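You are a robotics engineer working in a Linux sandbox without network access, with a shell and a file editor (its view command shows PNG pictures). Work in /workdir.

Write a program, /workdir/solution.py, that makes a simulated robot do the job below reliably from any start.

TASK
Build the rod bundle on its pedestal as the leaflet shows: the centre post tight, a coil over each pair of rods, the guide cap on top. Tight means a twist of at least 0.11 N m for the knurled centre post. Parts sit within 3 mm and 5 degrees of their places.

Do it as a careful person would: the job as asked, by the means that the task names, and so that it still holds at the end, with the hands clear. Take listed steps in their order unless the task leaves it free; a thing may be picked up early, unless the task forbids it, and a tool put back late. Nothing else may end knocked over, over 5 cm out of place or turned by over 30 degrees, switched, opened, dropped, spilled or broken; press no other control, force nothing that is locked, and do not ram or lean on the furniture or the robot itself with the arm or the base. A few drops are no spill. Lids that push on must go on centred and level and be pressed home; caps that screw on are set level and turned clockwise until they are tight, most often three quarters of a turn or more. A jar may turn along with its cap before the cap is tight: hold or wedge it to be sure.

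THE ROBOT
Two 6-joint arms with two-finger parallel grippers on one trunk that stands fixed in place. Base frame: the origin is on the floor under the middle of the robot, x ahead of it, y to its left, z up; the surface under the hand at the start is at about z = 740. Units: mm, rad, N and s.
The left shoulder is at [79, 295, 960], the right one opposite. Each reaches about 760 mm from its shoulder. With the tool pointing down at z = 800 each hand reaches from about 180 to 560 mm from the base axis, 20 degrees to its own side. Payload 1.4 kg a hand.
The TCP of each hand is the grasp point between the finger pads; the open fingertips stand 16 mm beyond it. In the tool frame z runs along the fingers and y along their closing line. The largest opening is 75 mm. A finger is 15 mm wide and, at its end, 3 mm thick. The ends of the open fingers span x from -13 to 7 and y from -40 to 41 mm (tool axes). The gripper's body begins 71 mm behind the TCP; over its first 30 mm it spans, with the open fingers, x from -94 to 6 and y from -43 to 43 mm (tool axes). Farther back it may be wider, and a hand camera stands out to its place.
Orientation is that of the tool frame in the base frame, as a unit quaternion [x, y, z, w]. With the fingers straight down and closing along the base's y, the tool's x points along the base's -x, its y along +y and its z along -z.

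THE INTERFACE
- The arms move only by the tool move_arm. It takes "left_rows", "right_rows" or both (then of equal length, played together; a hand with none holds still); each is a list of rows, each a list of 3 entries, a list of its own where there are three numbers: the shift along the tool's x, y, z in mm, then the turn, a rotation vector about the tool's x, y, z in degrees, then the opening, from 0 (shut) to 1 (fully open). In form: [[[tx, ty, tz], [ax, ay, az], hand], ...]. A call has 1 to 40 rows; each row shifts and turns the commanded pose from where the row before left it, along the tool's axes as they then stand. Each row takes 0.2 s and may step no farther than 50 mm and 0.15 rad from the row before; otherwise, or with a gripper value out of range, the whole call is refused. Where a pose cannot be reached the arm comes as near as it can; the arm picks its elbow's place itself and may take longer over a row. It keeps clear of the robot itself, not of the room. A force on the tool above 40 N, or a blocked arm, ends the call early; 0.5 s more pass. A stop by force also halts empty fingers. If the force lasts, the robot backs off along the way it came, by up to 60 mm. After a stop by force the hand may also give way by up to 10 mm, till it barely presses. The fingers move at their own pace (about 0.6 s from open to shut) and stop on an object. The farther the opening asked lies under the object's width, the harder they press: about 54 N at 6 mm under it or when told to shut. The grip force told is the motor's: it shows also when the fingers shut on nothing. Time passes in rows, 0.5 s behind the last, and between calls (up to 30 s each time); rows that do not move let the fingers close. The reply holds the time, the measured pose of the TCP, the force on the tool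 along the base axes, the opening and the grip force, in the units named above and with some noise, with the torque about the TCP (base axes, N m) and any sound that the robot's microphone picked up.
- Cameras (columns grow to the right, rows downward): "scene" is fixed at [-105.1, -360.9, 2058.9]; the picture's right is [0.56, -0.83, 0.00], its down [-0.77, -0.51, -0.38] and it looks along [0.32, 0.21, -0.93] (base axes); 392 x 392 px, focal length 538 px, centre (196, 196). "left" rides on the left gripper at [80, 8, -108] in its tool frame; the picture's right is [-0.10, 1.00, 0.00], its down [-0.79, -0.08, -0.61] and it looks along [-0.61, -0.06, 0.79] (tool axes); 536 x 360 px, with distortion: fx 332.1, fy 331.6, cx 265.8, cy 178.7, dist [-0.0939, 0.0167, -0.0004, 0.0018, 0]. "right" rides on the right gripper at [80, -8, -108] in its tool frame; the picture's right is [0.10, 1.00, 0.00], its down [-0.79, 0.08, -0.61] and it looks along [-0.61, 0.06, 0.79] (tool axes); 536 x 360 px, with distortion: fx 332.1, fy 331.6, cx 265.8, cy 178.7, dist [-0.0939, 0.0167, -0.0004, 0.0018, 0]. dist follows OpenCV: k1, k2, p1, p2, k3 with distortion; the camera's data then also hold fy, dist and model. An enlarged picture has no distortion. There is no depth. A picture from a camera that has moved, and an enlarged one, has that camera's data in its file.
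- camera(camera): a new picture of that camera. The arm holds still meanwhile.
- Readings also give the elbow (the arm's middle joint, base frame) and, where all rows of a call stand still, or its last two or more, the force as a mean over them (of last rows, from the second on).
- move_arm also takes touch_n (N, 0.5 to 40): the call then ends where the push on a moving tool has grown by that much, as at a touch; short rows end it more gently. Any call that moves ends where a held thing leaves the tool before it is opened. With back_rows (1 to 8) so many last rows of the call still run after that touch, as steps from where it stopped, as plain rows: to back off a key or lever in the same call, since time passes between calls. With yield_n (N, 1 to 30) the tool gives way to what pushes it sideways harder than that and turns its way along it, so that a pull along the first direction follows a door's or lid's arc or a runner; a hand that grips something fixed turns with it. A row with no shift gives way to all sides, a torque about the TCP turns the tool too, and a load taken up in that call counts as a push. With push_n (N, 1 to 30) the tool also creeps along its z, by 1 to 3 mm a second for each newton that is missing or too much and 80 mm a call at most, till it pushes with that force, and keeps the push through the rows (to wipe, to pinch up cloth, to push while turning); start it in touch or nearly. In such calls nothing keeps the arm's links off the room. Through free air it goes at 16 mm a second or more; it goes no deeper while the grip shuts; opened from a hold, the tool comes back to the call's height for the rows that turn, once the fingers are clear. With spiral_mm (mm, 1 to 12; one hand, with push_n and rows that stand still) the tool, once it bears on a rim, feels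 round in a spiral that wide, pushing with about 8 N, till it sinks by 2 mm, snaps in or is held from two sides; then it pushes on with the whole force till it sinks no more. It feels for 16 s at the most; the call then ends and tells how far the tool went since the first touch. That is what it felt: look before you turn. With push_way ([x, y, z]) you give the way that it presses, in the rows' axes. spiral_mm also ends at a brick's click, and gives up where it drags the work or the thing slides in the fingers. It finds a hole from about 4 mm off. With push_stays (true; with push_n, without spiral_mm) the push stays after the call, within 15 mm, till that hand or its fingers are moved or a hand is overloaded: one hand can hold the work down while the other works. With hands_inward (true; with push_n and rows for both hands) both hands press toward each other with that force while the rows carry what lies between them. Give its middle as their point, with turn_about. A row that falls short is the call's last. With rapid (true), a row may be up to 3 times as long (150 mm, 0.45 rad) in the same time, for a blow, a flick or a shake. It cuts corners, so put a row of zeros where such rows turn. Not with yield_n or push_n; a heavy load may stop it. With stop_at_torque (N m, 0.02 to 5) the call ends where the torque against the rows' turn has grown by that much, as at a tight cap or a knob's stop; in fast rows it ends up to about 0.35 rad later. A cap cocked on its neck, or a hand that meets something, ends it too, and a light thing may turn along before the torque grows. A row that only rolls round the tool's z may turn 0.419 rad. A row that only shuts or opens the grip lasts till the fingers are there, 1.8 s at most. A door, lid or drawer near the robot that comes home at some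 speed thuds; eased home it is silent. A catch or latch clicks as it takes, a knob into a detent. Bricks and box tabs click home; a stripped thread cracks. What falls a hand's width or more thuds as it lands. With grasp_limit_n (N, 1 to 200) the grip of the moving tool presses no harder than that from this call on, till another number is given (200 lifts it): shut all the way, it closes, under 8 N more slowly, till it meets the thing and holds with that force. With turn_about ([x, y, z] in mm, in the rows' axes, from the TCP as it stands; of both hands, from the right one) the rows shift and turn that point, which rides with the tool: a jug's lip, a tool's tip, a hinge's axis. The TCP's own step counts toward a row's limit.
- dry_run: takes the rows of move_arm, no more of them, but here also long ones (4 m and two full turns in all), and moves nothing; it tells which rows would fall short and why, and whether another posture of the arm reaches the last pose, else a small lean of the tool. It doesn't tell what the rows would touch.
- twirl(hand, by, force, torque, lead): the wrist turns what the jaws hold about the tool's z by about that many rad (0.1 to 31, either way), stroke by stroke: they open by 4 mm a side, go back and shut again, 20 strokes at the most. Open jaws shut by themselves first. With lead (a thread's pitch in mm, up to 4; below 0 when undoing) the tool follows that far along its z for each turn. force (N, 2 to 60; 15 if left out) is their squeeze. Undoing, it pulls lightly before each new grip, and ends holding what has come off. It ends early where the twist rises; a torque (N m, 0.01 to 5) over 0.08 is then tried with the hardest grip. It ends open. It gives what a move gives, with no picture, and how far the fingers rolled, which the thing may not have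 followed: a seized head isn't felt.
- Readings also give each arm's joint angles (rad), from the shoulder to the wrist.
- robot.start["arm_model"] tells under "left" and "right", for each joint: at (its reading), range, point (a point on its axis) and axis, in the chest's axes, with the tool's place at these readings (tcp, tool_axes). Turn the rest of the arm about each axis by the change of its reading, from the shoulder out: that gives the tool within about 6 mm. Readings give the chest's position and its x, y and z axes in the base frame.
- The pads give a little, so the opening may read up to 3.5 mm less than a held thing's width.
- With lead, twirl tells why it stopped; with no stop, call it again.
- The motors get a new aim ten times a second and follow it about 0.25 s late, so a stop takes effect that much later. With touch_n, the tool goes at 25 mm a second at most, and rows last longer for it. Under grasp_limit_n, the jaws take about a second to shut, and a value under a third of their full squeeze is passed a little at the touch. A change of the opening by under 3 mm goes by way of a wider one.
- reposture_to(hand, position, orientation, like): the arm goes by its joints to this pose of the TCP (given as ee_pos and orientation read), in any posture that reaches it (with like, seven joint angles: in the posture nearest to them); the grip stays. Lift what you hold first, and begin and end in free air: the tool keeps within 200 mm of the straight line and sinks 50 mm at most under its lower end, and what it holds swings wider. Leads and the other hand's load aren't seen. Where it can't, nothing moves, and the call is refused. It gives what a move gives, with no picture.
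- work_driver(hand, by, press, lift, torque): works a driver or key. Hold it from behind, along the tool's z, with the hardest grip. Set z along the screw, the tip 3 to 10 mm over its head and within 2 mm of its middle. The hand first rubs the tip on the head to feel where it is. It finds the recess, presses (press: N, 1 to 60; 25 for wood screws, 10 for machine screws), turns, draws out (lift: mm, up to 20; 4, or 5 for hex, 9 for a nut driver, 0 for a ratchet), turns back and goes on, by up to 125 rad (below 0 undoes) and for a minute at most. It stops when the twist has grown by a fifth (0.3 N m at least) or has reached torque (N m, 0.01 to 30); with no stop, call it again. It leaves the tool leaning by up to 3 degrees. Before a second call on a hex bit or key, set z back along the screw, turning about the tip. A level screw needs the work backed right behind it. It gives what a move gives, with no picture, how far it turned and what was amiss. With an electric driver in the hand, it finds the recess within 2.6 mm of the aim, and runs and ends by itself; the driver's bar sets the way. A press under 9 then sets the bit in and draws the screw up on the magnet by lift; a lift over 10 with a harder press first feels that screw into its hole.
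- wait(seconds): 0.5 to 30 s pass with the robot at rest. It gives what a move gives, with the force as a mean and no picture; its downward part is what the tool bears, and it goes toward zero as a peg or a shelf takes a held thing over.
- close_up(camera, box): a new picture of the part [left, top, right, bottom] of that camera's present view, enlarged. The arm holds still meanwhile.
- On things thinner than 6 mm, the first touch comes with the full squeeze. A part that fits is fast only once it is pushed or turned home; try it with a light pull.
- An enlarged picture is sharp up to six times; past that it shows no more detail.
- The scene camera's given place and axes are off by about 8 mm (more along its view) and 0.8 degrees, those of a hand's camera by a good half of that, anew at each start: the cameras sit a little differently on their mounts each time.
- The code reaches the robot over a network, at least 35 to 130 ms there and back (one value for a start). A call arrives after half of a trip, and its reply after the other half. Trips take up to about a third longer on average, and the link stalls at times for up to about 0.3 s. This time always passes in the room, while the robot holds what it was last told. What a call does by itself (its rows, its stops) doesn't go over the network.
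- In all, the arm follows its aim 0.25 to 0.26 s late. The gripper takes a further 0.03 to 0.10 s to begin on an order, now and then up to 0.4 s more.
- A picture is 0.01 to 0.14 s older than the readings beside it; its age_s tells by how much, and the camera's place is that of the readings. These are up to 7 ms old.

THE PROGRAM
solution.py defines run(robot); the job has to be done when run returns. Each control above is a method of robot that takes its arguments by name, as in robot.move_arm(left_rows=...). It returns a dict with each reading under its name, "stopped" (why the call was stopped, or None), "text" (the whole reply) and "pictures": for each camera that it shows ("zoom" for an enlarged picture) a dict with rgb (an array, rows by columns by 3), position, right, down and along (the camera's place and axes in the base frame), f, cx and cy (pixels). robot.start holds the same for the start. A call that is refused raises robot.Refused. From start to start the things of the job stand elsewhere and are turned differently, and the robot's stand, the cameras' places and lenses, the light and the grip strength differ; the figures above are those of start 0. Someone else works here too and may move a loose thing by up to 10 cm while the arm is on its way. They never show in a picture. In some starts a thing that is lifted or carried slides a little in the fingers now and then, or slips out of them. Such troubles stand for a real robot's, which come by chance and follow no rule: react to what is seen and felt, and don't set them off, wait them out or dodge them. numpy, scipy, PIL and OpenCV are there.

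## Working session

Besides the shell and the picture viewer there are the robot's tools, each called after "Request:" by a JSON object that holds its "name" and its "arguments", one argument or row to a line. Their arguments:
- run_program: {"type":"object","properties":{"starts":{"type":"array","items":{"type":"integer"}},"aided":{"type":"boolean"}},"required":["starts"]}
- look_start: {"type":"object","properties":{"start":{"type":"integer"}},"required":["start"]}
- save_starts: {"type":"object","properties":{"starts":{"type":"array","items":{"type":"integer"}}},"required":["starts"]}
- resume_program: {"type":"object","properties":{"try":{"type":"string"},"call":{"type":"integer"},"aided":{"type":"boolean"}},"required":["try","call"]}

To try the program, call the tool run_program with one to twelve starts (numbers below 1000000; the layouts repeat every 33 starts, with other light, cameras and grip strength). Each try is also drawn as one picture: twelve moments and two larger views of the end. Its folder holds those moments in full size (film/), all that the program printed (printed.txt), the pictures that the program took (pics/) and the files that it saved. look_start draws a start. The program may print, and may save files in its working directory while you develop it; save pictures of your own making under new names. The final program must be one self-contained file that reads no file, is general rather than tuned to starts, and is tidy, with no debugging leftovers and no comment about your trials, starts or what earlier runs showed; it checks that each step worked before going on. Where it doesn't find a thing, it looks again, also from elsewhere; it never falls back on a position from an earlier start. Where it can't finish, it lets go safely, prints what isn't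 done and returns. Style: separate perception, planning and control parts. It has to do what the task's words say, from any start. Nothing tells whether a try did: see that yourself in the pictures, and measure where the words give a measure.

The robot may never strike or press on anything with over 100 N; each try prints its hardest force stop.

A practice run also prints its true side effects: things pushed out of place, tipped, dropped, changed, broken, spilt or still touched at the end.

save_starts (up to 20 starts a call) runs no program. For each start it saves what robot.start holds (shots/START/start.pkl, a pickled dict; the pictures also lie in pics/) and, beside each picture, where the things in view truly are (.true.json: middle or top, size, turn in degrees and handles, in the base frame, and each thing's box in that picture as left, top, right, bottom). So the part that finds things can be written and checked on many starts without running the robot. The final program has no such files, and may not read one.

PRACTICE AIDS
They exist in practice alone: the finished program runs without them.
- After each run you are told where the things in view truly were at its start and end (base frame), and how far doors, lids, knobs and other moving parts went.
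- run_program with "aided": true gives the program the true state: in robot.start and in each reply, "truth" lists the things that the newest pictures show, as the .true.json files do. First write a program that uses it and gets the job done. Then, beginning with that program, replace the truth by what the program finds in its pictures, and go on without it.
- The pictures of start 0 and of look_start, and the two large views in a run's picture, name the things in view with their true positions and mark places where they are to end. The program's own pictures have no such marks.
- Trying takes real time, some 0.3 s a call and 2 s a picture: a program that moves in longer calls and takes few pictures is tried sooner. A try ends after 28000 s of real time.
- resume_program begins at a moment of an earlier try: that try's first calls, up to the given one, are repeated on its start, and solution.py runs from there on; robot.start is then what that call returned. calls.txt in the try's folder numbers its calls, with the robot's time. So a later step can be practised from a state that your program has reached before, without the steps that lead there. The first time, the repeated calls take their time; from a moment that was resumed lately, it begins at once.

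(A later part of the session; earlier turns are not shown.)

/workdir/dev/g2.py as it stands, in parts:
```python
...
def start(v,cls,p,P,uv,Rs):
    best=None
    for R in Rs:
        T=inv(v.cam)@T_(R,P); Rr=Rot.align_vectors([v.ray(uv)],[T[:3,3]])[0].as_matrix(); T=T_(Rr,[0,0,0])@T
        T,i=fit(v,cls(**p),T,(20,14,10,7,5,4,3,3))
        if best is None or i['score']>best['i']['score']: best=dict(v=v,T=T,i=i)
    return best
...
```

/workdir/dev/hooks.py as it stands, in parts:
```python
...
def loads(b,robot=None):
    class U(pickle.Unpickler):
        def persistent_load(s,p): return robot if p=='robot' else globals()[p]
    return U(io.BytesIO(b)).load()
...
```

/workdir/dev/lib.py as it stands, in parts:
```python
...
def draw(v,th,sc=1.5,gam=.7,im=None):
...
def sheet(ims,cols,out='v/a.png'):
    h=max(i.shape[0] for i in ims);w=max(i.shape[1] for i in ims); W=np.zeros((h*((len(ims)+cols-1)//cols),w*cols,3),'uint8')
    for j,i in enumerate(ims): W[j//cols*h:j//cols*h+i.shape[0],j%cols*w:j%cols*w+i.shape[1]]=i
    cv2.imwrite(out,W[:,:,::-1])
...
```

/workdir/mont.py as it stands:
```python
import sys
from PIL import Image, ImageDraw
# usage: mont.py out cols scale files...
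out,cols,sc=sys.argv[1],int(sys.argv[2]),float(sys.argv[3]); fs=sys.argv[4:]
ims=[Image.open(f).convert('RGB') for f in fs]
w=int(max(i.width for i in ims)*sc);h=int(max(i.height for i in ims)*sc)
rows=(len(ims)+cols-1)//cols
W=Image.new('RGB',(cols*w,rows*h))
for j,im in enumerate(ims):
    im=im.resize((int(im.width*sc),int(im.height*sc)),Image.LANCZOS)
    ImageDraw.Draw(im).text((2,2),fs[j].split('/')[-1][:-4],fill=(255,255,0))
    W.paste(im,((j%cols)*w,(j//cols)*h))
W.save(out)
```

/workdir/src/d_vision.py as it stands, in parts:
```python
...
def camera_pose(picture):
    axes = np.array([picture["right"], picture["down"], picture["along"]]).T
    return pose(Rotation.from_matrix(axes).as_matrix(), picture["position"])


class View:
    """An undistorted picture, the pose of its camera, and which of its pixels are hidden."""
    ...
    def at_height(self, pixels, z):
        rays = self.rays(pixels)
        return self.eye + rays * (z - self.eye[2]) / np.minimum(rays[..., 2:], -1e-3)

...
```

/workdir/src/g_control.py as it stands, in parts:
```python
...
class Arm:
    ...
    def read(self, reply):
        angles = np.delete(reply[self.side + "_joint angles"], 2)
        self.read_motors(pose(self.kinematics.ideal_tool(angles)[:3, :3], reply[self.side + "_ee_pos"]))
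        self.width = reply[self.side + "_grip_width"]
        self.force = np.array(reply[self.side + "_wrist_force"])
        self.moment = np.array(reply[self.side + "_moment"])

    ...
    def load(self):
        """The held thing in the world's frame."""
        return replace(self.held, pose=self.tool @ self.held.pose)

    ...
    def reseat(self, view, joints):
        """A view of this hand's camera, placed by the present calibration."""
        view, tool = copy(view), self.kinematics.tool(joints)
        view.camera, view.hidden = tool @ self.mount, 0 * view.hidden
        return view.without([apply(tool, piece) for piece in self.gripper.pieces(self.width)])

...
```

```bash
cd /workdir && cat src/e_finding.py
```

```text
# =====================================================================================
# Perception: finding the things, and where the hands truly are
# =====================================================================================
def colour_features(image):
    """Red and blue against green, and brightness, all as logarithms."""
    logs = np.log(image + 2)
    return logs[..., 0] - logs[..., 1], logs[..., 2] - logs[..., 1], logs.mean(-1)


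class Palette:
    """Tells colours apart relative to the green table, as each camera has a cast of its own."""

    def __init__(self, views):
        red, blue, light = colour_features(np.vstack([view.image for view in views]))
        green = (red > -0.5) & (red < -0.12) & (blue > -0.3) & (blue < 0) & (light > 3.5)
        self.red, self.blue, self.light = (np.median(feature[green]) for feature in (red, blue, light))

    def masks(self, view):
        red, blue, light = colour_features(view.image)
        red, blue = red - self.red, blue - self.blue
        table = (np.hypot(red, blue) < 0.09) & (view.hidden == 0)
        light = light - (np.percentile(light[table], 70) if table.mean() > 0.03 else self.light)
        board = (blue > 0.33) & (blue < 0.7)
        copper = (red > 0.47) & (blue < -0.1)
        cream = (red > 0.17) & (red < 0.4) & (blue > -0.16) & (blue < 0.03) & (light > -0.25)
        near_copper = cv2.dilate(np.uint8(copper), np.ones((5, 5), np.uint8)) > 0
        masks = {"table": table, "copper": copper, "cream": cream, "blue": blue > 0.7,
                 "brass": (red > 0.15) & (blue < -0.16) & ~near_copper,
                 "white": (red > 0.12) & (blue > 0.04) & (blue < 0.25) & (light > -0.4),
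                 "black": (red > 0.08) & (blue > 0.03) & (blue < 0.36) & (light < -0.55),
                 "rod": ~table & ~board & ~copper & (light < 0.25)}
        return {name: mask & (view.hidden == 0) for name, mask in masks.items()}


def blob_places(view, mask, shape):
    """Middles of the patches of a mask that have about the size of this shape."""
    mask = cv2.morphologyEx(np.uint8(mask), cv2.MORPH_CLOSE, np.ones((3, 3), np.uint8))
    mask = cv2.morphologyEx(mask, cv2.MORPH_OPEN, np.ones((3, 3), np.uint8))
    _, _, stats, centres = cv2.connectedComponentsWithStats(mask)
    stand = shape.standing(shape.postures[0], TABLE_Z)
    places = []
    for area, centre in zip(stats[1:, cv2.CC_STAT_AREA], centres[1:]):
        place = view.at_height(centre, apply(stand, shape.middle)[2])
        if area > 12 and distance(place, view.eye) < 750:
            expected = view.silhouette(Thing(shape, shift(place * (1, 1, 0)) @ stand).pieces()).sum()
            if 0.2 * expected < area < 3.5 * expected:
                places.append(place)
    return places


def outline_guesses(view, mask, shape, place, postures, floors):
    """For each posture, the pose near a place whose outline covers the mask best; the best first."""
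    likely = np.where(view.hidden, 0, np.where(mask, 1, -0.7))
    patch, likely = view.patch(likely, place, 2.2 * shape.size, 110)
    guesses = []
    for posture in postures:
        for floor in floors:
            stand = shape.standing(posture, floor)
            height = apply(stand, shape.middle)[2]
            middle = patch.at_height((55, 55), height)
            outline = patch.silhouette(Thing(shape, shift(middle * (1, 1, 0)) @ stand).pieces())
            cover = cv2.matchTemplate(likely, np.float32(outline[20:90, 20:90]), cv2.TM_CCORR)
            _, best, _, corner = cv2.minMaxLoc(cover)
            middle = patch.at_height(np.add(corner, 35), height)
            guesses.append((best, best / max(outline.sum(), 1), shift(middle * (1, 1, 0)) @ stand))
    return sorted(guesses, key=lambda guess: -guess[0])


def recognise(view, mask, shape, place, postures, floors=(TABLE_Z + 4,), tries=4):
    """The best fit of a shape near a place; its score is for both edges and colour."""
    guesses = outline_guesses(view, mask, shape, place, postures, floors)
    if guesses[0][1] < 0.1:
        return None
    fits = []
    for cover, _, T in guesses[:tries]:
        fit = fit_edges(view, Thing(shape, T, spread(T, (4, 4, 3 + len(floors)), 6)))
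        fits.append((fit.score + cover / guesses[0][0], fit))
    best = max(fits, key=lambda entry: entry[0])[1]
    if len(shape.spins) > 1:
        turned = [best.pose @ turn("z", spin * DEG) for spin in shape.spins]
        best = max((fit_edges(view, Thing(shape, T, spread(T, 1.5, (3, 3, 8)))) for T in turned),
                   key=lambda fit: fit.score)
    outline = (view.silhouette(best.pieces()) > 0) & (view.hidden == 0)
    best.score *= min(1.0, mask[outline].sum() / (0.45 * outline.sum() + 1))
    return best


def find_fingertips(view, opening):
    """How far the fingers are shifted from where the camera's given place would have them."""
    shape = Fingertips(opening)
    edges = shape.edges(view.eye)
    shifts = shift(np.stack(grid(*[np.arange(-18, 18.1, 1.5)] * 3), -1))
    light = colour_features(view.image)[2]
    contrast = sum(side * view.lookup(light, view.project(apply(shifts, edges[:, :3] + side * edges[:, 3:6])))
                   for side in (1, -1))
    T = shifts[np.argmax(contrast.clip(-0.5, 0.5).mean(1))]
    return fit_edges(view, Thing(shape, T, spread(T, 3, 0.01)))


def find_leaflet(views):
    """The leaflet's pose from pairs of a view and its masks: white within its border, table around it."""
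    half, along = LEAFLET.WIDTH / 2, np.linspace(-0.9, 0.9, 13) * LEAFLET.WIDTH / 2
    heights = np.linspace(15, 200, 7)

    def border(gap):
        front = np.c_[0 * along - gap, along, 0 * along] if gap > 0 else LEAFLET.sheet(along, 0 * along - gap)
        return np.vstack([front, LEAFLET.sheet(*grid((-half - gap, half + gap), heights))])

    best = np.array([600.0, 0, 0])
    for steps, counts, gap in (((12, 20, 5 * DEG), (18, 15, 3), 14), ((3, 4, 1.25 * DEG), (6, 7, 4), 5)):
        x, y, yaw = grid(*[b + s * np.arange(-n, n + 1) for b, s, n in zip(best, steps, counts)])
        poses = shift(np.c_[x, y, 0 * x + TABLE_Z]) @ turn("z", yaw)
        inner, outer = apply(poses, border(-gap)), apply(poses, border(gap))
        votes = sum((view.lookup(masks["white"], view.project(inner)) & view.lookup(masks["table"], view.project(outer)))
                    .sum(1) for view, masks in views)
        winners = votes >= 0.95 * votes.max()
        best = np.array([x[winners].mean(), y[winners].mean(), yaw[winners].mean()])
    return Thing(LEAFLET, shift((best[0], best[1], TABLE_Z)) @ turn("z", best[2]), fitted=True)


def table_bounds(views):
    """The least and greatest x and y at which the table is seen."""
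    points = []
    for view, masks in views:
        solid = cv2.erode(np.uint8(masks["table"]), np.ones((7, 7), np.uint8))
        points.append(view.at_height(np.argwhere(solid[::3, ::3])[:, ::-1] * 3, TABLE_Z))
    return np.percentile(np.vstack(points)[:, :2], (0.1, 99.9), axis=0)


def update_stock(scene, views, counts):
    """Brings the loose things of the scene up to date with wide views, given as pairs with their masks."""
    backdrop = [box_corners(*scene.SHELF)] + [piece for thing in scene.things if thing.fitted for piece in thing.pieces()]
    views = [(view.without(backdrop, 4), masks) for view, masks in views]
    for shape, count in counts.items():
        places, near = [], 12 + shape.size / 4
        for view, masks in views:
            mask = masks[shape.colour] & (view.hidden == 0)
            places += [(view, mask, place) for place in blob_places(view, mask, shape) if scene.on_table(place)]
        for thing in scene.loose(shape):
            in_view = any(distance(view.eye, thing.middle) < 450 and view.shows(apply(thing.pose, shape.corners)).all()
                          for view, _ in views)
            if in_view and all(distance(place[:2], thing.middle[:2]) > near for *_, place in places):
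                scene.things.remove(thing)
        places.sort(key=lambda entry: -entry[0].shows(circle(shape.size / 2, entry[2], 12)).mean()
                    + distance(entry[0].eye, entry[2]) / 1000)
        tried = []
        for view, mask, place in places:
            known = [thing for thing in scene.loose(shape) if distance(place[:2], thing.middle[:2]) < near]
            if any(thing.score > 0.7 for thing in known) or sum(distance(place, old) < near for old in tried) > 1:
                continue
            tried.append(place)
            fit = recognise(view, mask, shape, place, shape.postures, tries=3)
            if fit and fit.score > 0.35:
                rivals = [fit] + [thing for thing in scene.loose(shape) if distance(fit.middle, thing.middle) < near]
                scene.things = [thing for thing in scene.things if thing not in rivals]
                scene.things.append(max(rivals, key=lambda thing: thing.score))
        for thing in sorted(scene.loose(shape), key=lambda thing: -thing.score)[count:]:
            scene.things.remove(thing)


@dataclass
class Sighting:
    """The pedestal as fitted in the frame of a tool, and the joint angles at the time."""

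    kinematics: Kinematics
    joints: np.ndarray
    pedestal: Thing


def calibrate(sightings):
    """Fits the errors of the arms so that all sightings agree on a level pedestal; gives that pedestal."""
    groups = []
    first = sightings[0].kinematics.tool(sightings[0].joints) @ sightings[0].pedestal.pose
    start = np.r_[first[:2, 3], np.arctan2(first[1, 0], first[0, 0])]
    for kinematics in {sighting.kinematics: None for sighting in sightings}:
        own = [sighting for sighting in sightings if sighting.kinematics is kinematics]
        q = np.array([sighting.joints for sighting in own])
        seen, weights = [], []
        for sighting, tool in zip(own, kinematics.tool(q)):
            T = sighting.pedestal.pose
            quarter = QUARTERS[np.argmax((tool @ T @ QUARTERS)[:, :3, 0] @ first[:3, 0])]
            cov = sighting.pedestal.cov + spread(T, 0.35, 0.12)
            seen.append((T, inverse(quarter)))
            weights.append(np.linalg.cholesky(np.linalg.inv(cov)).T)
        groups.append((kinematics, q, kinematics.gravity_torque(q), *np.swapaxes(seen, 0, 1), np.array(weights)))

    def pedestal_pose(x):
        return shift((x[0], x[1], TABLE_Z + PEDESTAL.HEIGHT)) @ turn("z", x[2])

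    def residuals(x):
        parts = [x[3:]]
        for (kinematics, q, torque, seen, quarters, weights), errors in zip(groups, x[3:].reshape(-1, 24)):
            kinematics.errors = errors * kinematics.ERROR_SIZE
            miss = untwist(inverse(kinematics.tool(q, torque) @ seen) @ pedestal_pose(x) @ quarters)
            miss = np.einsum("nij,nj->ni", weights, miss)
            parts.append((miss / (1 + (miss ** 2).sum(1, keepdims=True) / 25) ** 0.25).ravel())
        return np.concatenate(parts)

    x = least_squares(residuals, np.r_[start, np.zeros(24 * len(groups))], x_scale="jac").x
    misfit = np.sqrt(np.mean(residuals(x)[len(x) - 3:] ** 2))
    return Thing(PEDESTAL, pedestal_pose(x), spread(pedestal_pose(x), 0.3, 0.1), 1 / max(misfit, 1), fitted=True)
```

```bash
cd /workdir && cat src/f_planning.py src/g_control.py
```

```text
# =====================================================================================
# Planning
# =====================================================================================
class Setback(Exception):
    """A step didn't go as planned; it may be tried again."""


class Scene:
    """What is known to be in the way."""

    SHELF = np.array([-30.0, 0.0, 880.0]), np.array([165.0, 480.0, 30.0])
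    FAR = 40.0  # greater gaps than this aren't told apart

    def __init__(self):
        self.things = []
        self.bounds = np.array([(-np.inf, -np.inf), (np.inf, np.inf)])

    def loose(self, shape):
        return [thing for thing in self.things if thing.shape is shape and not thing.fitted]

    def fitted(self, shape):
        return [thing for thing in self.things if thing.shape is shape and thing.fitted]

    def on_table(self, point):
        return np.all((point[:2] > self.bounds[0] + 10) & (point[:2] < self.bounds[1] - 10))

    def clearance(self, spheres, ignore=()):
        """The least gap to anything, for each set of spheres (..., n, 4)."""
        centres, radii = spheres[..., :3], spheres[..., 3]
        over_table = centres[..., 2] - TABLE_Z - np.where(radii > 10, 15, 0)
        gaps = np.minimum(np.minimum(over_table, self.bounds[1, 1] - centres[..., 1]) - radii, self.FAR)
        near = centres[..., 0] < 220
        gaps[near] = np.minimum(gaps[near], box_distance(centres[near], *self.SHELF) - radii[near])
        for thing in self.things:
            if thing not in ignore:
                reach = thing.shape.size / 2 + self.FAR + radii
                near = ((centres - thing.middle) ** 2).sum(-1) < reach ** 2
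                if near.any():
                    gaps[near] = np.minimum(gaps[near], thing.distance(centres[near]) - radii[near])
        return gaps.min(-1)


def carried(T, spheres):
    """Spheres (n, 4) at each of the poses T."""
    centres = apply(T, spheres[:, :3])
    return np.concatenate([centres, np.broadcast_to(spheres[:, 3:], centres.shape[:-1] + (1,))], -1)


def hand_clearance(scene, arm, q, opening, ignore=(), load=None):
    """The gap around the hand, the forearm and a load (a thing in the tool's frame) at joint angles q."""
    spheres = arm.gripper.spheres(opening)
    if load is not None:
        spheres = np.vstack([spheres, load.shape.spheres(load.pose)])
    own = np.concatenate([carried(arm.kinematics.tool(q), spheres), arm_spheres(arm.kinematics, q)], -2)
    return scene.clearance(own, ignore)


def joint_line(kinematics, a, b, step, angle=0.13):
    """Joint angles from a to b, so dense that the tool shifts by at most step and turns by at most angle."""
    tools = kinematics.ideal_tool(np.linspace(a, b, 9))
    moves = untwist(inverse(tools[:-1]) @ tools[1:])
    need = 8 * max(np.linalg.norm(moves[:, :3], axis=1).max() / step, np.linalg.norm(moves[:, 3:], axis=1).max() / angle)
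    return np.linspace(a, b, int(need) + 2)[1:]


def tool_line(kinematics, a, b, step):
    """Joint angles that take the tool straight from pose a to pose b."""
    move = untwist(inverse(a) @ b)
    count = int(max(np.linalg.norm(move[:3]) / step, np.linalg.norm(move[3:]) / 0.1)) + 1
    return kinematics.joints(a @ twist(np.outer(np.arange(1, count + 1) / count, move)))


def plan_route(scene, arm, goal, wanted=18.0):
    """Corners of a free route in joint space.  At each end it may go up, or first sideways and then up."""
    kinematics = arm.kinematics

    def gaps(q):
        return hand_clearance(scene, arm, q, arm.opening, load=arm.held)

    def exits(q, floor):
        """Ways out of one end, as (length, joint angles along the way)."""
        tool, found = kinematics.tool(q), []
        for aside in np.vstack([np.zeros(3), circle(65, (0, 0, 0), 8)]):
            moved = shift(aside) @ tool
            path = np.vstack([q, tool_line(kinematics, tool, moved, 9), tool_line(kinematics, moved, rise(199.0) @ moved, 12.5)])
            good = np.cumprod((kinematics.margin(path) > min(0.03, kinematics.margin(q))) & (gaps(path) > floor)).sum()
            for up in (0, 2, 4, 6, 9, 12, 16):
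                if len(path) - 16 + up <= good:
                    found.append((1.5 * np.linalg.norm(aside) + 12.5 * up, path[:len(path) - 16 + up]))
        return found or [(0.0, q[None])]

    ends = [min(wanted, gap) for gap in gaps(np.array([arm.joints, goal]))]

    def shortfall(a, b, step):
        path = joint_line(kinematics, a, b, step, step / 120)
        places = kinematics.tool(path)[:, :3, 3]
        need = np.min([gap - 1.5 + 0.15 * distance(places, kinematics.tool(q)[:3, 3])
                       for gap, q in zip(ends, (arm.joints, goal))], axis=0)
        return (np.minimum(need, wanted) - gaps(path)).max()

    if shortfall(arm.joints, goal, 10) <= 0:
        return [goal[None]]
    pairs = [(a + b, out, into) for a, out in exits(arm.joints, ends[0] - 2.5) for b, into in exits(goal, ends[1] - 2.5)]
    pairs.sort(key=lambda pair: pair[0])
    best = (np.inf, None)
    for via in ([], [arm.raised((arm.joints[0] + goal[0]) / 2)]):
        for _, out, into in pairs[:40] + pairs[40::max(1, len(pairs) // 80)]:
            corners = [out[-1], *via, into[-1]]
            if max(shortfall(a, b, 35) for a, b in zip(corners, corners[1:])) < best[0]:
                lack = max(shortfall(a, b, 10) for a, b in zip(corners, corners[1:]))
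                best = min(best, (lack, [out, *[q[None] for q in via], into[-1:], into[::-1]]), key=lambda b: b[0])
                if lack <= 0:
                    return best[1]
    if best[0] > wanted - 6:
        raise Setback("no free route")
    return best[1]


def viewpoints(scene, arm, point, ranges, gap=25.0):
    """Joint angles from which the hand's camera sees a point past the fingers, and the ways it then looks."""
    kinematics = arm.kinematics
    heading = np.arctan2(*(point - kinematics.base)[1::-1])
    yaw, pitch, across, up, reach = grid(np.arange(-75, 76, 25), np.arange(-30, 41, 14), (-0.25, 0, 0.25),
                                         (-0.12, -0.3), ranges)
    hands = hand_down(heading + yaw * DEG, pitch * DEG)
    seen = apply(arm.mount, unit(np.c_[across, up, 1 + 0 * up]) * reach[:, None])
    tools = pose(hands[:, :3, :3], point - np.einsum("nij,nj->ni", hands[:, :3, :3], seen))
    q = kinematics.joints(tools)
    good = np.flatnonzero(kinematics.margin(q) > 0.12)
    eyes = (tools[good] @ arm.mount)[:, :3, 3]
    sight = np.linspace(eyes, point, 16, axis=1)[:, :-3]
    open_view = scene.clearance(np.concatenate([sight, 0 * sight[..., :1]], -1),
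                                [thing for thing in scene.things if thing.shape is not LEAFLET]) > 5
    good, eyes = good[open_view], eyes[open_view]
    free = np.concatenate([hand_clearance(scene, arm, part, arm.opening, load=arm.held) > gap
                           for part in np.array_split(q[good], 8) if len(part)] + [np.zeros(0, bool)])
    return q[good[free]], unit(point - eyes[free])


def spread_out(q, count):
    """So many of these joint angles, as unlike as can be, in the order of the wrist's roll."""
    scaled = q / (q.std(0) + 0.1)
    chosen = [int(np.argmax(distance(scaled, scaled.mean(0))))]
    while len(chosen) < min(count, len(q)):
        chosen.append(int(np.argmax(distance(scaled[:, None], scaled[chosen]).min(1))))
    return q[sorted(chosen, key=lambda i: q[i, 5])]


# =====================================================================================
# Control
# =====================================================================================
class Stopped(Setback):
    """The robot ended a move early."""


class Arm:
    """One arm with its hand and camera.  Poses are the true ones, as far as the calibration knows them."""

    FRICTION = np.array([0.25, 0.55, 0.7, 0.4, 0.35, 0.25]) * DEG  # how far each motor trails its command
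    BACKLASH = np.array([0.15, 0.03, 0.0, 0.02, 0.06, 0.07]) * DEG  # how far each link trails its motor

    def __init__(self, robot, side):
        self.robot, self.side = robot, side
        self.kinematics = Kinematics(side)
        self.motors, self.slack, self.lead = None, np.zeros(6), np.zeros(6)
        self.read(robot.start)
        self.wanted = self.joints
        self.lens = {key: robot.start["pictures"][side][key] for key in ("f", "cx", "cy")}
        self.picture_size = np.array(robot.start["pictures"][side]["rgb"].shape[1::-1])
        self.given_mount = inverse(self.kinematics.ideal_tool(self.motors)) @ camera_pose(robot.start["pictures"][side])
        self.mount = self.given_mount
        self.gripper = Gripper(self.mount[:3, 3])
        self.opening = self.width
        self.palette = self.held = None

    # ---- readings
    def read(self, reply):
        angles = np.delete(reply[self.side + "_joint angles"], 2)
        self.read_motors(pose(self.kinematics.ideal_tool(angles)[:3, :3], reply[self.side + "_ee_pos"]))
        self.width = reply[self.side + "_grip_width"]
        self.force = np.array(reply[self.side + "_wrist_force"])
        self.moment = np.array(reply[self.side + "_moment"])

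    def read_motors(self, reading):
        motors = self.kinematics.ideal_joints(reading)
        if self.motors is not None:
            self.slack = np.clip(self.slack + self.motors - motors, -self.BACKLASH, self.BACKLASH)
        self.motors = motors

    @property
    def joints(self):
        return self.motors + self.slack

    @property
    def tool(self):
        return self.kinematics.tool(self.joints)

    @property
    def load(self):
        """The held thing in the world's frame."""
        return replace(self.held, pose=self.tool @ self.held.pose)

    def raised(self, swing, yaw=0.0, pitch=15 * DEG, radius=260.0, height=290.0):
        """Joint angles for the hand high over the table; swing and yaw count toward the other arm."""
        kinematics = self.kinematics
        place = kinematics.base * (1, 1, 0) + (radius, 0, TABLE_Z + height)
        q = kinematics.ideal_joints(shift(place) @ hand_down(kinematics.sign * yaw, pitch))
        return q + np.eye(6)[0] * swing

    # ---- pictures
    def look(self, point=None, mm=None):
        """A picture of the whole view, or of so many mm around a point, with the hand masked out."""
        box = np.r_[0, 0, self.picture_size]
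        if point is not None:
            local = apply(inverse(self.tool @ self.mount), point)
            flat = local[:2] / max(local[2], 1)
            centre = flat * (1 - 0.08 * min(flat @ flat, 1)) * self.lens["f"] + (self.lens["cx"], self.lens["cy"])
            half = np.clip(mm * self.lens["f"] / max(local[2], 1) / self.picture_size[1], 1 / 6, 1) * self.picture_size / 2
            centre = np.clip(centre, half, self.picture_size - half)
            box = np.r_[centre - half, centre + half]
        picture = self.robot.close_up(camera=self.side, box=[int(round(b)) for b in box])["pictures"]["zoom"]
        self.read_motors(camera_pose(picture) @ inverse(self.given_mount))
        return self.reseat(View(picture, None), self.joints)

    def reseat(self, view, joints):
        """A view of this hand's camera, placed by the present calibration."""
        view, tool = copy(view), self.kinematics.tool(joints)
        view.camera, view.hidden = tool @ self.mount, 0 * view.hidden
        return view.without([apply(tool, piece) for piece in self.gripper.pieces(self.width)])

    # ---- moves
    def anchor(self):
        """Takes up what the arm is off its aim, so that the next move is reckoned from where it is."""
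        self.wanted = self.joints

    def send(self, rows, may_stop=False, **options):
        for first in range(0, len(rows), 40):
            try:
                reply = self.robot.move_arm(**{self.side + "_rows": rows[first:first + 40]}, **options)
            except self.robot.Refused as refusal:
                raise Setback(f"a move was refused: {refusal}")
            self.read(reply)
            if reply["stopped"] or "short by" in reply["text"]:
                self.wanted, self.lead = self.joints, np.zeros(6)
                if may_stop:
                    return reply
                raise Stopped(reply["stopped"] or "a pose was out of reach")
        return reply

    def rows(self, path, rest=1):
        """Rows for a path of joint angles.  Each joint is led by what its friction and backlash hold it back."""
        commands = [self.wanted + self.lead]
        for q in path:
            most = self.FRICTION + self.BACKLASH
            self.lead, self.wanted = np.clip(self.lead + 4 * (q - self.wanted), -most, most), q
            commands.extend(joint_line(self.kinematics, commands[-1], q + self.lead, 48, 0.145))
        tools = self.kinematics.ideal_tool(np.array(commands + commands[-1:] * rest))
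        return [[move[:3].tolist(), (move[3:] / DEG).tolist(), float(np.clip(self.opening / Gripper.FULL, 0, 1))]
                for move in untwist(inverse(tools[:-1]) @ tools[1:])]

    def follow(self, path, **options):
        return self.send(self.rows(path), **options)

    def travel(self, scene, goal):
        """Goes to joint angles by a free route."""
        self.anchor()
        path = [self.wanted]
        for leg in plan_route(scene, self, goal):
            for q in leg[::-1][::2][::-1]:
                path.extend(joint_line(self.kinematics, path[-1], q, 36 if self.held is None else 28, 0.12))
            path.append(path[-1])
        self.follow(path[1:])

    def straight(self, goal, step=10.0, **options):
        """Moves the tool in a straight line from where it was last sent."""
        return self.follow(tool_line(self.kinematics, self.kinematics.tool(self.wanted), goal, step), **options)

    def settle(self, goal, tolerance=1.0, point=(0, 0, 0), tries=4):
        """Corrects until a point of the tool's frame is so near its place at the goal; gives what is left."""
        for attempt in range(tries + 1):
            miss = distance(apply(self.tool, point), apply(goal, point))
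            if miss < tolerance or attempt == tries:
                return miss
            self.anchor()
            self.straight(goal, 4.0)

    def set_opening(self, opening, **options):
        self.opening = float(opening)
        self.send(self.rows([], rest=2), **options)
```

```bash
cd /workdir && cat src/h_job.py dev/hooks.py dev/lib.py dev/m1.py dev/t7.py build.sh
```

```text
# =====================================================================================
# The job
# =====================================================================================
class Unfinished(Exception):
    """A step failed for good."""


class Job:
    PARK = {"left": 0.0, "right": -0.5}  # swing of each arm at rest
    COUNTS = {RACK: 1, COLLAR: 1, POST: 1, CAP: 1, COIL: 4}
    # Swing, yaw and pitch in degrees, radius and height of the poses from which a hand surveys its side.
    SURVEY = ((0, 50, 10, 300, 290), (30, 25, 20, 340, 260), (30, -75, 10, 260, 260), (0, -100, 0, 340, 260),
              (0, -50, 10, 260, 260))

    def __init__(self, robot):
        self.arms = [Arm(robot, "left"), Arm(robot, "right")]
        self.scene = Scene()
        self.pedestal = None

    def park(self, arm):
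        goal = arm.raised(self.PARK[arm.side])
        if abs(arm.joints - goal).max() > 0.1:
            arm.travel(self.scene, goal)

    def take_over(self, arm):
        """Clears the way for one arm."""
        for other in self.arms:
            if other is not arm:
                self.park(other)

    # ---- getting to know the table
    def sweep(self, arm):
        """Wide pictures from high up, each with its joint angles."""
        self.take_over(arm)
        shots = []
        for swing, yaw, pitch, radius, height in self.SURVEY:
            arm.travel(self.scene, arm.raised(swing * DEG, yaw * DEG, pitch * DEG, radius, height))
            shots.append((arm.look(), arm.joints))
        return shots

    def find_fingers(self, arm, shots):
        """Corrects the place of the camera on the hand by where it sees the fingers."""
        steady = copy(shots[0][0])
        steady.image = np.mean([view.image for view, _ in shots], axis=0)
        steady.camera, steady.hidden = arm.mount, 0 * steady.hidden
        fingers = find_fingertips(steady, arm.width)
        if fingers.score < 0.6:
            return False
        arm.mount = inverse(fingers.pose) @ arm.mount
        return True

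    def sight_pedestal(self, arm, view, joints, place, floors):
        seen = recognise(view, arm.palette.masks(view)["cream"], PEDESTAL, place, PEDESTAL.postures, floors, 2)
        if seen is None or seen.score < 0.7 or len(visible_edges(view, PEDESTAL, seen.pose)) < 110:
            return []
        return [Sighting(arm.kinematics, joints, replace(seen, pose=arm.mount @ inverse(view.camera) @ seen.pose))]

    def take_stock(self, shots):
        """Lists the things that the wide pictures of both arms show."""
        views = [(arm, arm.reseat(view, joints)) for arm in self.arms for view, joints in shots[arm]]
        views = [(view, arm.palette.masks(view)) for arm, view in views]
        self.scene.bounds = table_bounds(views)
        self.scene.things = [self.pedestal, find_leaflet(views)]
        update_stock(self.scene, views, self.COUNTS)
        for rack in self.scene.loose(RACK):
            self.scene.things += [Thing(ROD, rack.pose @ shift(place - UP * RACK.DEPTH)) for place in RACK.PLACES]

    def prepare(self):
        shots, sightings = {}, []
        for arm in self.arms:
            arm.set_opening(Gripper.FULL)
            shots[arm] = self.sweep(arm)
            arm.palette = Palette([view for view, _ in shots[arm]])
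            self.find_fingers(arm, shots[arm])
            for view, joints in shots[arm]:
                view = arm.reseat(view, joints)
                for place in blob_places(view, arm.palette.masks(view)["cream"], PEDESTAL):
                    sightings += self.sight_pedestal(arm, view, joints, place, TABLE_Z + np.arange(-45, 46, 15))
        self.pedestal = calibrate(sightings)
        self.take_stock(shots)
        for arm in self.arms[::-1]:
            self.take_over(arm)
            centre = self.pedestal.pose[:3, 3]
            options, _ = viewpoints(self.scene, arm, centre, (230, 280, 330), gap=38)
            for q in spread_out(options, 7):
                arm.travel(self.scene, q)
                view = arm.look(centre, 230)
                sightings += self.sight_pedestal(arm, view, arm.joints, centre, TABLE_Z + np.arange(-15, 16, 15))
            self.pedestal = calibrate(sightings)
        self.shots, self.sightings = shots, sightings
        self.take_stock(shots)

# ---------------- development only
import pickle, time, traceback, sys, io, zlib, base64
np.set_printoptions(precision=2,suppress=True,linewidth=200)
class Tap:
    def __init__(s,robot): s.robot=robot; s.Refused=robot.Refused; s.start=robot.start; s.n=0; s.log=[]; s.truth={}; s.t=0; s.see(robot.start)
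    def see(s,r):
        s.t=r.get('t',s.t)
        if 'truth' in r: s.last_truth=r['truth']
    def __getattr__(s,name):
        if name.startswith('_') or name in('last_truth',): raise AttributeError(name)
        def call(**kw):
            s.n+=1; r=getattr(s.robot,name)(**kw); s.see(r)
            s.log.append((name,kw,r))
            if r.get('stopped') or 'short' in r.get('text','') or (name!='close_up' and set(kw)-{'left_rows','right_rows'} and VERBOSE): print(f'   [{s.n}] {name}',{k:v for k,v in kw.items() if 'rows' not in k},'STOP:',r.get('stopped'),'|',' / '.join(l for l in r['text'].split('\n') if not l.startswith(('left_','right_','chest','t:')))[:400])
            return r
        return call
VERBOSE=False
NOTES=[]
class _P(pickle.Pickler):
    def persistent_id(s,o):
        if isinstance(o,Tap): return 'robot'
        for n in('PEDESTAL','RACK','LEAFLET','COLLAR','POST','ROD','COIL','CAP'):
            if o is globals()[n]: return n
        if isinstance(o,type) and globals().get(o.__name__) is o and o.__module__==Job.__module__: return o.__name__
    def reducer_override(s,o):
        if not isinstance(o,type) and type(o).__module__==Job.__module__ and hasattr(o,'__dict__') and not callable(o):
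            d=o.__dict__
            if isinstance(o,View): d=dict(d,image=d['image'].astype(np.float16))
            return (object.__new__,(type(o),),d)
        return NotImplemented
def dumps(o):
    f=io.BytesIO(); _P(f).dump(o); return f.getvalue()
def loads(b,robot=None):
    class U(pickle.Unpickler):
        def persistent_load(s,p): return robot if p=='robot' else globals()[p]
    return U(io.BytesIO(b)).load()
def _fix(s,d):
    s.__dict__.update(d); s.image=s.image.astype(np.float32)
View.__setstate__=_fix
View.__copy__=lambda s:(lambda o:(o.__dict__.update(s.__dict__),o)[1])(object.__new__(View))
def save(name,o): open(name,'wb').write(dumps(o))
import glob,pickle,sys,time,os,json
for _f in sorted(glob.glob('/workdir/src/*.py')): exec(compile(open(_f).read(),_f,'exec'))
np.set_printoptions(precision=2,suppress=True,linewidth=220)
def draw(v,th,sc=1.5,gam=.7,im=None):
    if im is None:
        im=cv2.resize((255*(np.clip(v.image,0,255)/255.)**gam).astype('uint8'),None,fx=sc,fy=sc,interpolation=cv2.INTER_CUBIC)
        cs,_=cv2.findContours(cv2.resize(v.hidden,None,fx=sc,fy=sc,interpolation=cv2.INTER_NEAREST),cv2.RETR_LIST,cv2.CHAIN_APPROX_NONE); cv2.drawContours(im,cs,-1,(90,90,255),1)
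    if th is None: return im
    E=visible_edges(v,th.shape,th.pose)
    if len(E)==0: return im
    q,n,w=match_edges(v,th.pose,E,3); p=v.project(apply(th.pose,E[:,:3])); e=((q-p)*n).sum(1)
    for p,e,w in zip(p,e,w): cv2.circle(im,tuple(int(x) for x in (p+.5)*sc),1,(0,255,0) if abs(e)<1.2 and w>.3 else (255,0,0),-1)
    return im
def label(im,t,at=(4,14)): cv2.putText(im,t,at,cv2.FONT_HERSHEY_SIMPLEX,.45,(255,255,0),1); return im
def sheet(ims,cols,out='v/a.png'):
    h=max(i.shape[0] for i in ims);w=max(i.shape[1] for i in ims); W=np.zeros((h*((len(ims)+cols-1)//cols),w*cols,3),'uint8')
    for j,i in enumerate(ims): W[j//cols*h:j//cols*h+i.shape[0],j%cols*w:j%cols*w+i.shape[1]]=i
    cv2.imwrite(out,W[:,:,::-1])
def learn(make,p,data,rounds=4,fixed=(),sig=1.):
    """make(p,D)->shape; data: dicts v,th(prior). shared dimensions"""
    names=list(p)
    for rnd in range(rounds):
        H=np.diag([1e9 if n in fixed else sig**-2 for n in names]);b=np.zeros(len(p))
        for D in data:
            v=D['v']; M=make(p,D); th=fit_edges(v,Thing(M,D['th'].pose,D['cov'])); D['th']=th; T=th.pose; c=apply(inverse(T),v.eye)
            E0=M.edges(c); Ev=visible_edges(v,M,T)
            if len(Ev)<12: continue
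            vis=(abs(E0[:,None,:3]-Ev[None,:,:3]).sum(2)<1e-9).any(1)
            q,n,w=match_edges(v,T,E0[vis],5 if rnd<rounds-2 else 3)
            res=lambda T,E:((q-v.project(apply(T,E[vis][:,:3])))*n).sum(1)
            e=res(T,E0); Es=[make({**p,k:p[k]+1e-4},D).edges(c) for k in names]
            if any(len(E)!=len(E0) for E in Es): continue
            Jp=np.array([(res(T,E)-e)/1e-4 for E in Es]).T; Jt=np.array([(res(T@twist(1e-5*x),E0)-e)/1e-5 for x in np.eye(6)]).T
            W=np.sqrt(w/(1+(e/(3 if rnd<rounds-2 else 1.2))**2)**2); Jp*=W[:,None];Jt*=W[:,None];e=e*W
            K=np.linalg.solve(Jt.T@Jt+np.linalg.inv(D['cov']),Jt.T@Jp); H+=Jp.T@Jp-Jp.T@Jt@K; b-=Jp.T@e-K.T@(Jt.T@e)
        p={k:p[k]+x for k,x in zip(names,np.linalg.solve(H,b))}
    print({k:round(float(x),2) for k,x in p.items()},'score',np.mean([D['th'].score for D in data]).round(3)); return p
def sub(cls):
    def make(p,D=None):
        s=cls.__new__(cls); s.__dict__.update(p); s.__init__(); return s
    return make
def reading_pose(r,side): return pose(Rotation.from_quat(r[side+'_orientation']).as_matrix(),r[side+'_ee_pos'])
exec(open('/workdir/dev/hooks.py').read())
def run(robot):
    robot=Tap(robot); t0=time.time()
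    try:
        job=Job(robot); job.prepare()
        for a in job.arms: print(a.side,a.mount[:3,3]-a.given_mount[:3,3],a.kinematics.errors[:6]/DEG,a.kinematics.errors[12:15],a.kinematics.errors[15:18]/DEG,a.kinematics.errors[18:21],sum(s.kinematics is a.kinematics for s in job.sightings))
        print(job.scene.bounds.ravel())
        for t in job.scene.things:
            if t.shape is not ROD: print(t.shape.name,t.middle,round(t.tilt/DEG),round(t.score,2))
        save('job.pkl',job)
    except Exception: traceback.print_exc(file=sys.stdout)
    print('real',time.time()-t0,'sim',robot.t,'calls',robot.n); pickle.dump((robot.start,robot.log),open('log.pkl','wb'))
exec(open('dev/lib.py').read())
job=loads(open(sys.argv[1]+'/job.pkl','rb').read())
t=time.time(); job.pedestal=calibrate(job.sightings); print('cal',time.time()-t); t=time.time(); job.take_stock(job.shots); print('stock',time.time()-t)
for t in job.scene.things:
    if t.shape is not ROD: print(t.shape.name,t.middle,round(t.tilt/DEG),round(t.score,2))
ims=[]
for a in job.arms:
    for v,q in job.shots[a]:
        v=a.reseat(v,q); im=draw(v,None,1,.8)
        for th in job.scene.things+[None]:
            m=v.silhouette(th.pieces() if th else [box_corners(*Scene.SHELF)]); cs,_=cv2.findContours(m,cv2.RETR_LIST,cv2.CHAIN_APPROX_NONE)
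            if th is None or apply(inverse(v.camera),th.middle)[2]>50: cv2.drawContours(im,cs,-1,(255,0,255),1)
        ims.append(im)
sheet(ims[:9],3)
#!/bin/bash
# build.sh [dev main]
cd /workdir
if [ -z "$1" ]; then cat src/*.py > solution.py; else cat src/*.py dev/hooks.py "$@" > solution.py; fi
python -c "compile(open('solution.py').read(),'s','exec')"; wc -l solution.py
```

```bash
cd /workdir && ls runs runs/010_start29 runs/010_start29/film | head -80; cat tab.py | head -40
```

```text
runs:
002_start1
004_start1
005_start1
006_start0
006_start12
006_start4
007_start17
008_start12
009_start12
009_start3
010_start17
010_start29

runs/010_start29:
calls.txt
film
film.png
job.pkl
log.pkl
pics
printed.txt
solution.py

runs/010_start29/film:
00_0s.png
01_7s.png
02_20s.png
03_25s.png
04_30s.png
05_50s.png
06_55s.png
07_66s.png
08_72s.png
09_80s.png
10_91s.png
11_94s.png
import json,pickle,glob
for i in range(35):
    th={}
    for c in ['scene','left','right']:
        for t in json.load(open(f'shots/{i}/pics/000_{c}.true.json'))['things']:
            th[(t['name'],tuple(t['centre']))]=t
    d=pickle.load(open(f'shots/{i}/start.pkl','rb'))
    print('==',i,'L',d['left_ee_pos'],'R',d['right_ee_pos'],'cam',[round(x) for x in d['pictures']['scene']['position']],d['pictures']['scene']['f'],d['pictures']['scene']['rgb'].shape,d['pictures']['left']['rgb'].shape,d['pictures']['left']['f'])
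    s={}
    for t in th.values():
        s.setdefault(t['name'],[]).append(t)
    for n,l in s.items():
        if 'rod' in n and 'blue' in n:
            print('   rods',len(l),[tuple(int(x) for x in t['centre'][:2]) for t in (l[0],l[-1])],l[0]['centre'][2],l[0]['yaw'],l[0]['size'])
        else:
            print('  ',n[-10:],[(*[int(x) for x in t['centre']],int(t['yaw']),t['tilt']) for t in l],l[0]['size'])
```

View /workdir/v/a.png

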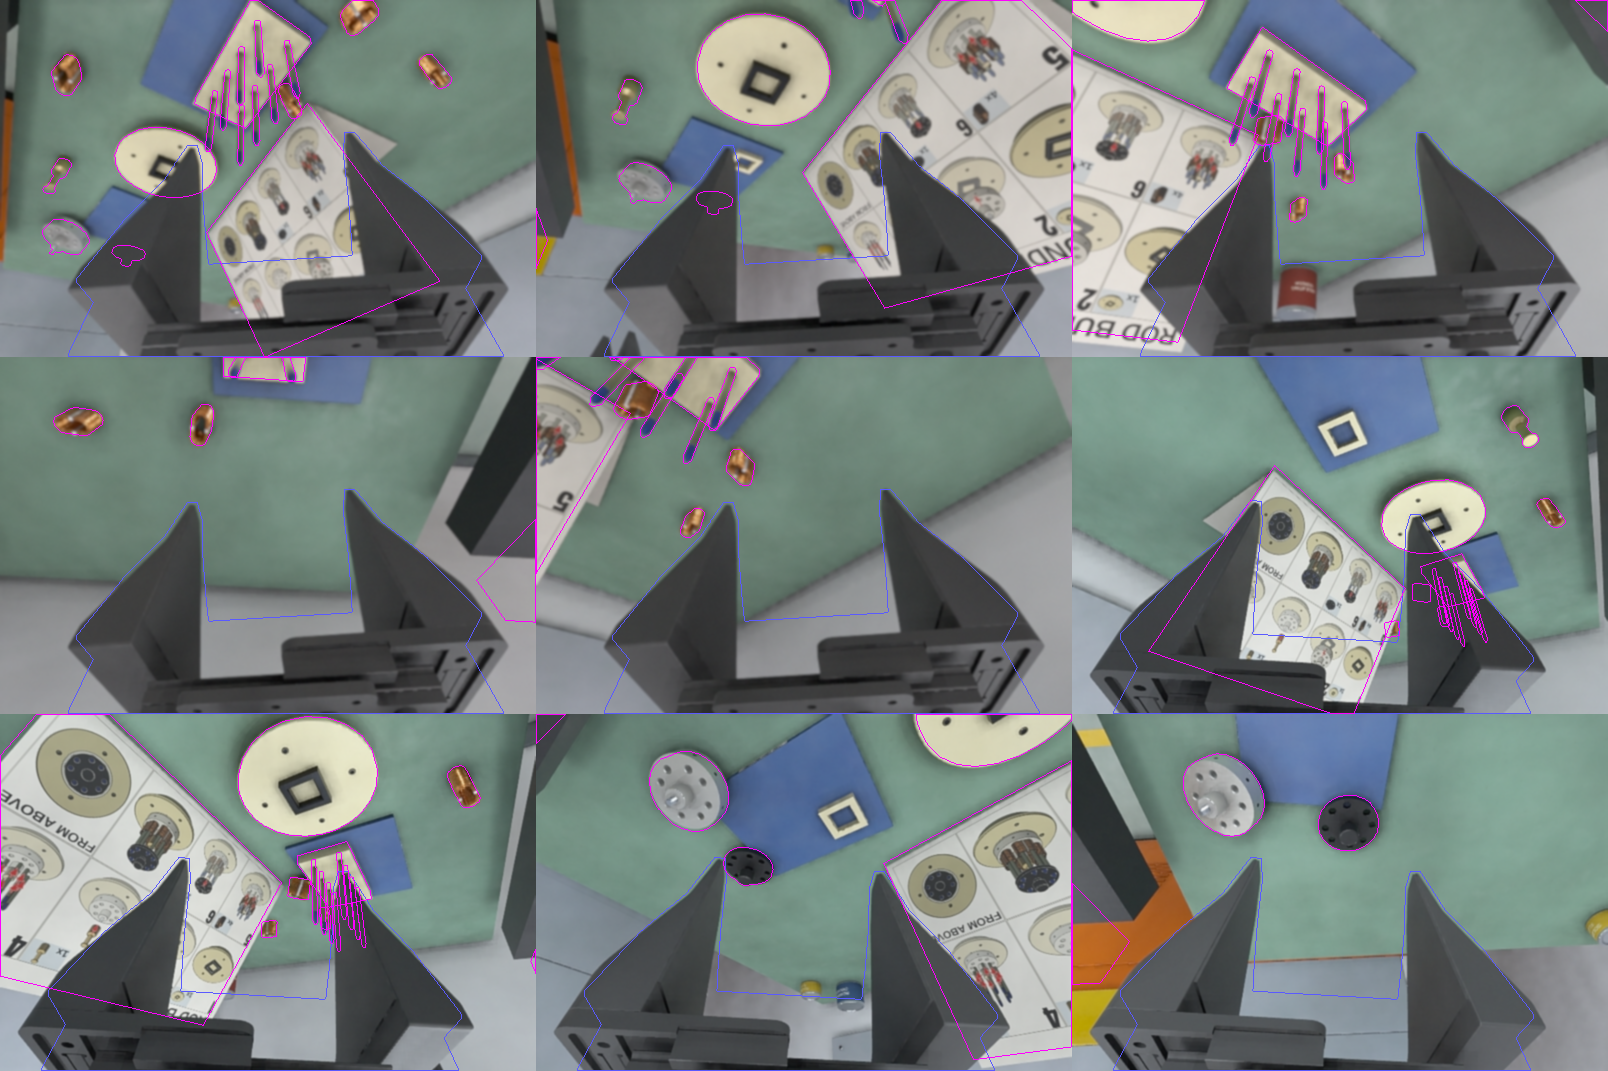

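```bash
cd /workdir && python mont.py v/b.png 2 1 runs/010_start29/film/00_0s.png runs/010_start29/film/05_50s.png shots/29/pics/000_scene.png shots/3/pics/000_scene.png; python -c "
from PIL import Image
print(Image.open('v/b.png').size)"
```

```text
(1280, 800)
```

View /workdir/v/b.png

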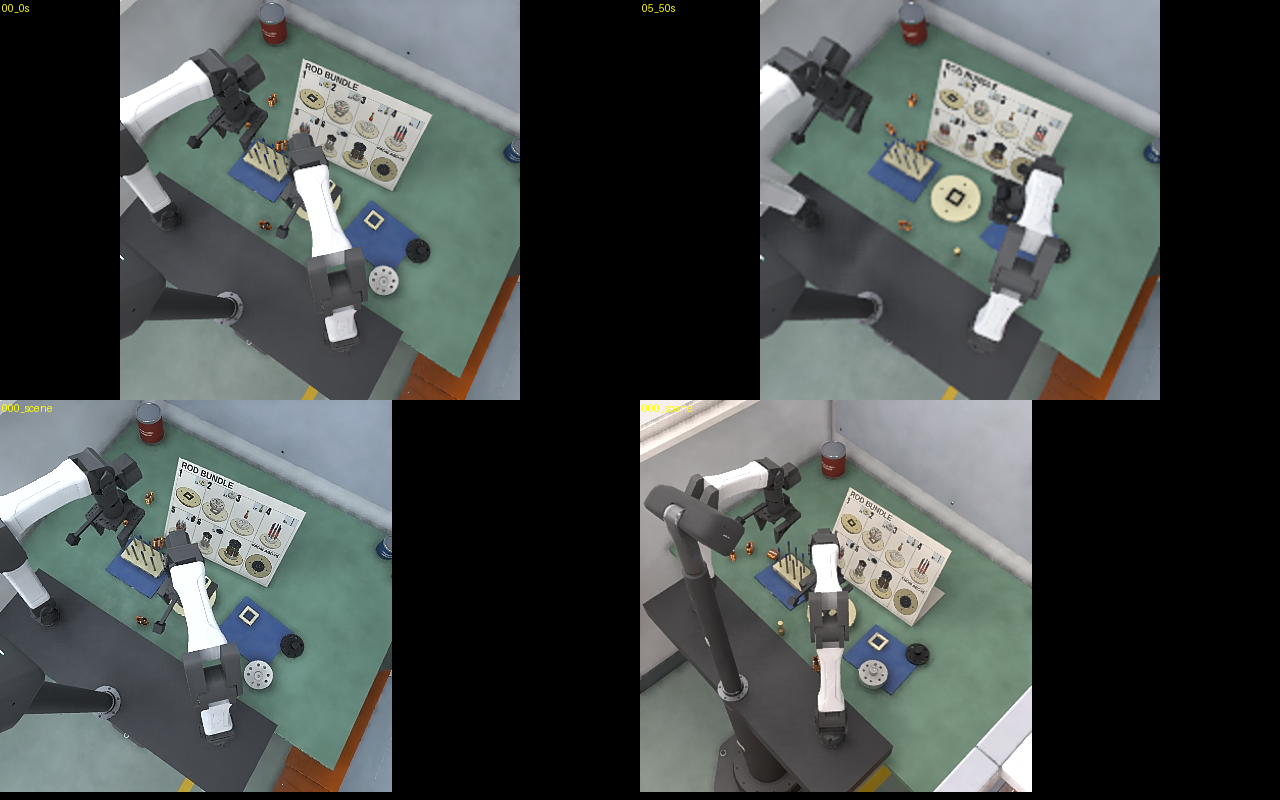

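```bash
cd /workdir && cat > dev/s1.py <<'E'
exec(open('dev/lib.py').read())
job=loads(open('runs/010_start29/job.pkl','rb').read())
V=[a.reseat(v,q) for a in job.arms for v,q in job.shots[a]]
st=pickle.load(open('shots/29/start.pkl','rb')); S=View(st['pictures']['scene'],camera_pose(st['pictures']['scene']))
st=pickle.load(open('shots/3/start.pkl','rb')); S3=View(st['pictures']['scene'],camera_pose(st['pictures']['scene']))
for z in (860,880,900,920,940):
    print(z,'s29',S.at_height((277,325),z),S.at_height((37,172),z),'s3',S3.at_height((250,345),z),S3.at_height((3,202),z),'h3',V[3].at_height((447,166),z),V[3].at_height((467,197),z),'h8',V[8].at_height((86,173),z),V[8].at_height((55,207),z))
ims=[draw(V[i],None,1.5,.6) for i in (3,8,5,9)]
sheet(ims,2)
E
python dev/s1.py
```

```text
860 s29 [ 162.96 -443.94  860.  ] [142.95 415.65 860.  ] s3 [ 148.51 -424.91  860.  ] [-81.49 434.91 860.  ] h3 [215.98 390.34 860.  ] [175.64 430.58 860.  ] h8 [ 215.21 -391.64  860.  ] [ 159.55 -436.66  860.  ]
880 s29 [ 161.22 -439.52  880.  ] [141.62 402.16 880.  ] s3 [ 141.99 -428.78  880.  ] [-84.73 418.81 880.  ] h3 [231.02 376.9  880.  ] [193.82 414.   880.  ] h8 [ 230.81 -377.23  880.  ] [ 179.6  -418.66  880.  ]
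900 s29 [ 159.47 -435.09  900.  ] [140.29 388.68 900.  ] s3 [ 135.47 -432.65  900.  ] [-87.98 402.71 900.  ] h3 [246.06 363.46 900.  ] [212.   397.43 900.  ] h8 [ 246.4  -362.83  900.  ] [ 199.65 -400.65  900.  ]
920 s29 [ 157.73 -430.67  920.  ] [138.96 375.2  920.  ] s3 [ 128.95 -436.52  920.  ] [-91.22 386.6  920.  ] h3 [261.1  350.02 920.  ] [230.19 380.85 920.  ] h8 [ 262.   -348.43  920.  ] [ 219.7  -382.64  920.  ]
940 s29 [ 155.98 -426.25  940.  ] [137.64 361.72 940.  ] s3 [ 122.43 -440.38  940.  ] [-94.47 370.5  940.  ] h3 [276.14 336.57 940.  ] [248.37 364.27 940.  ] h8 [ 277.59 -334.02  940.  ] [ 239.74 -364.64  940.  ]
```

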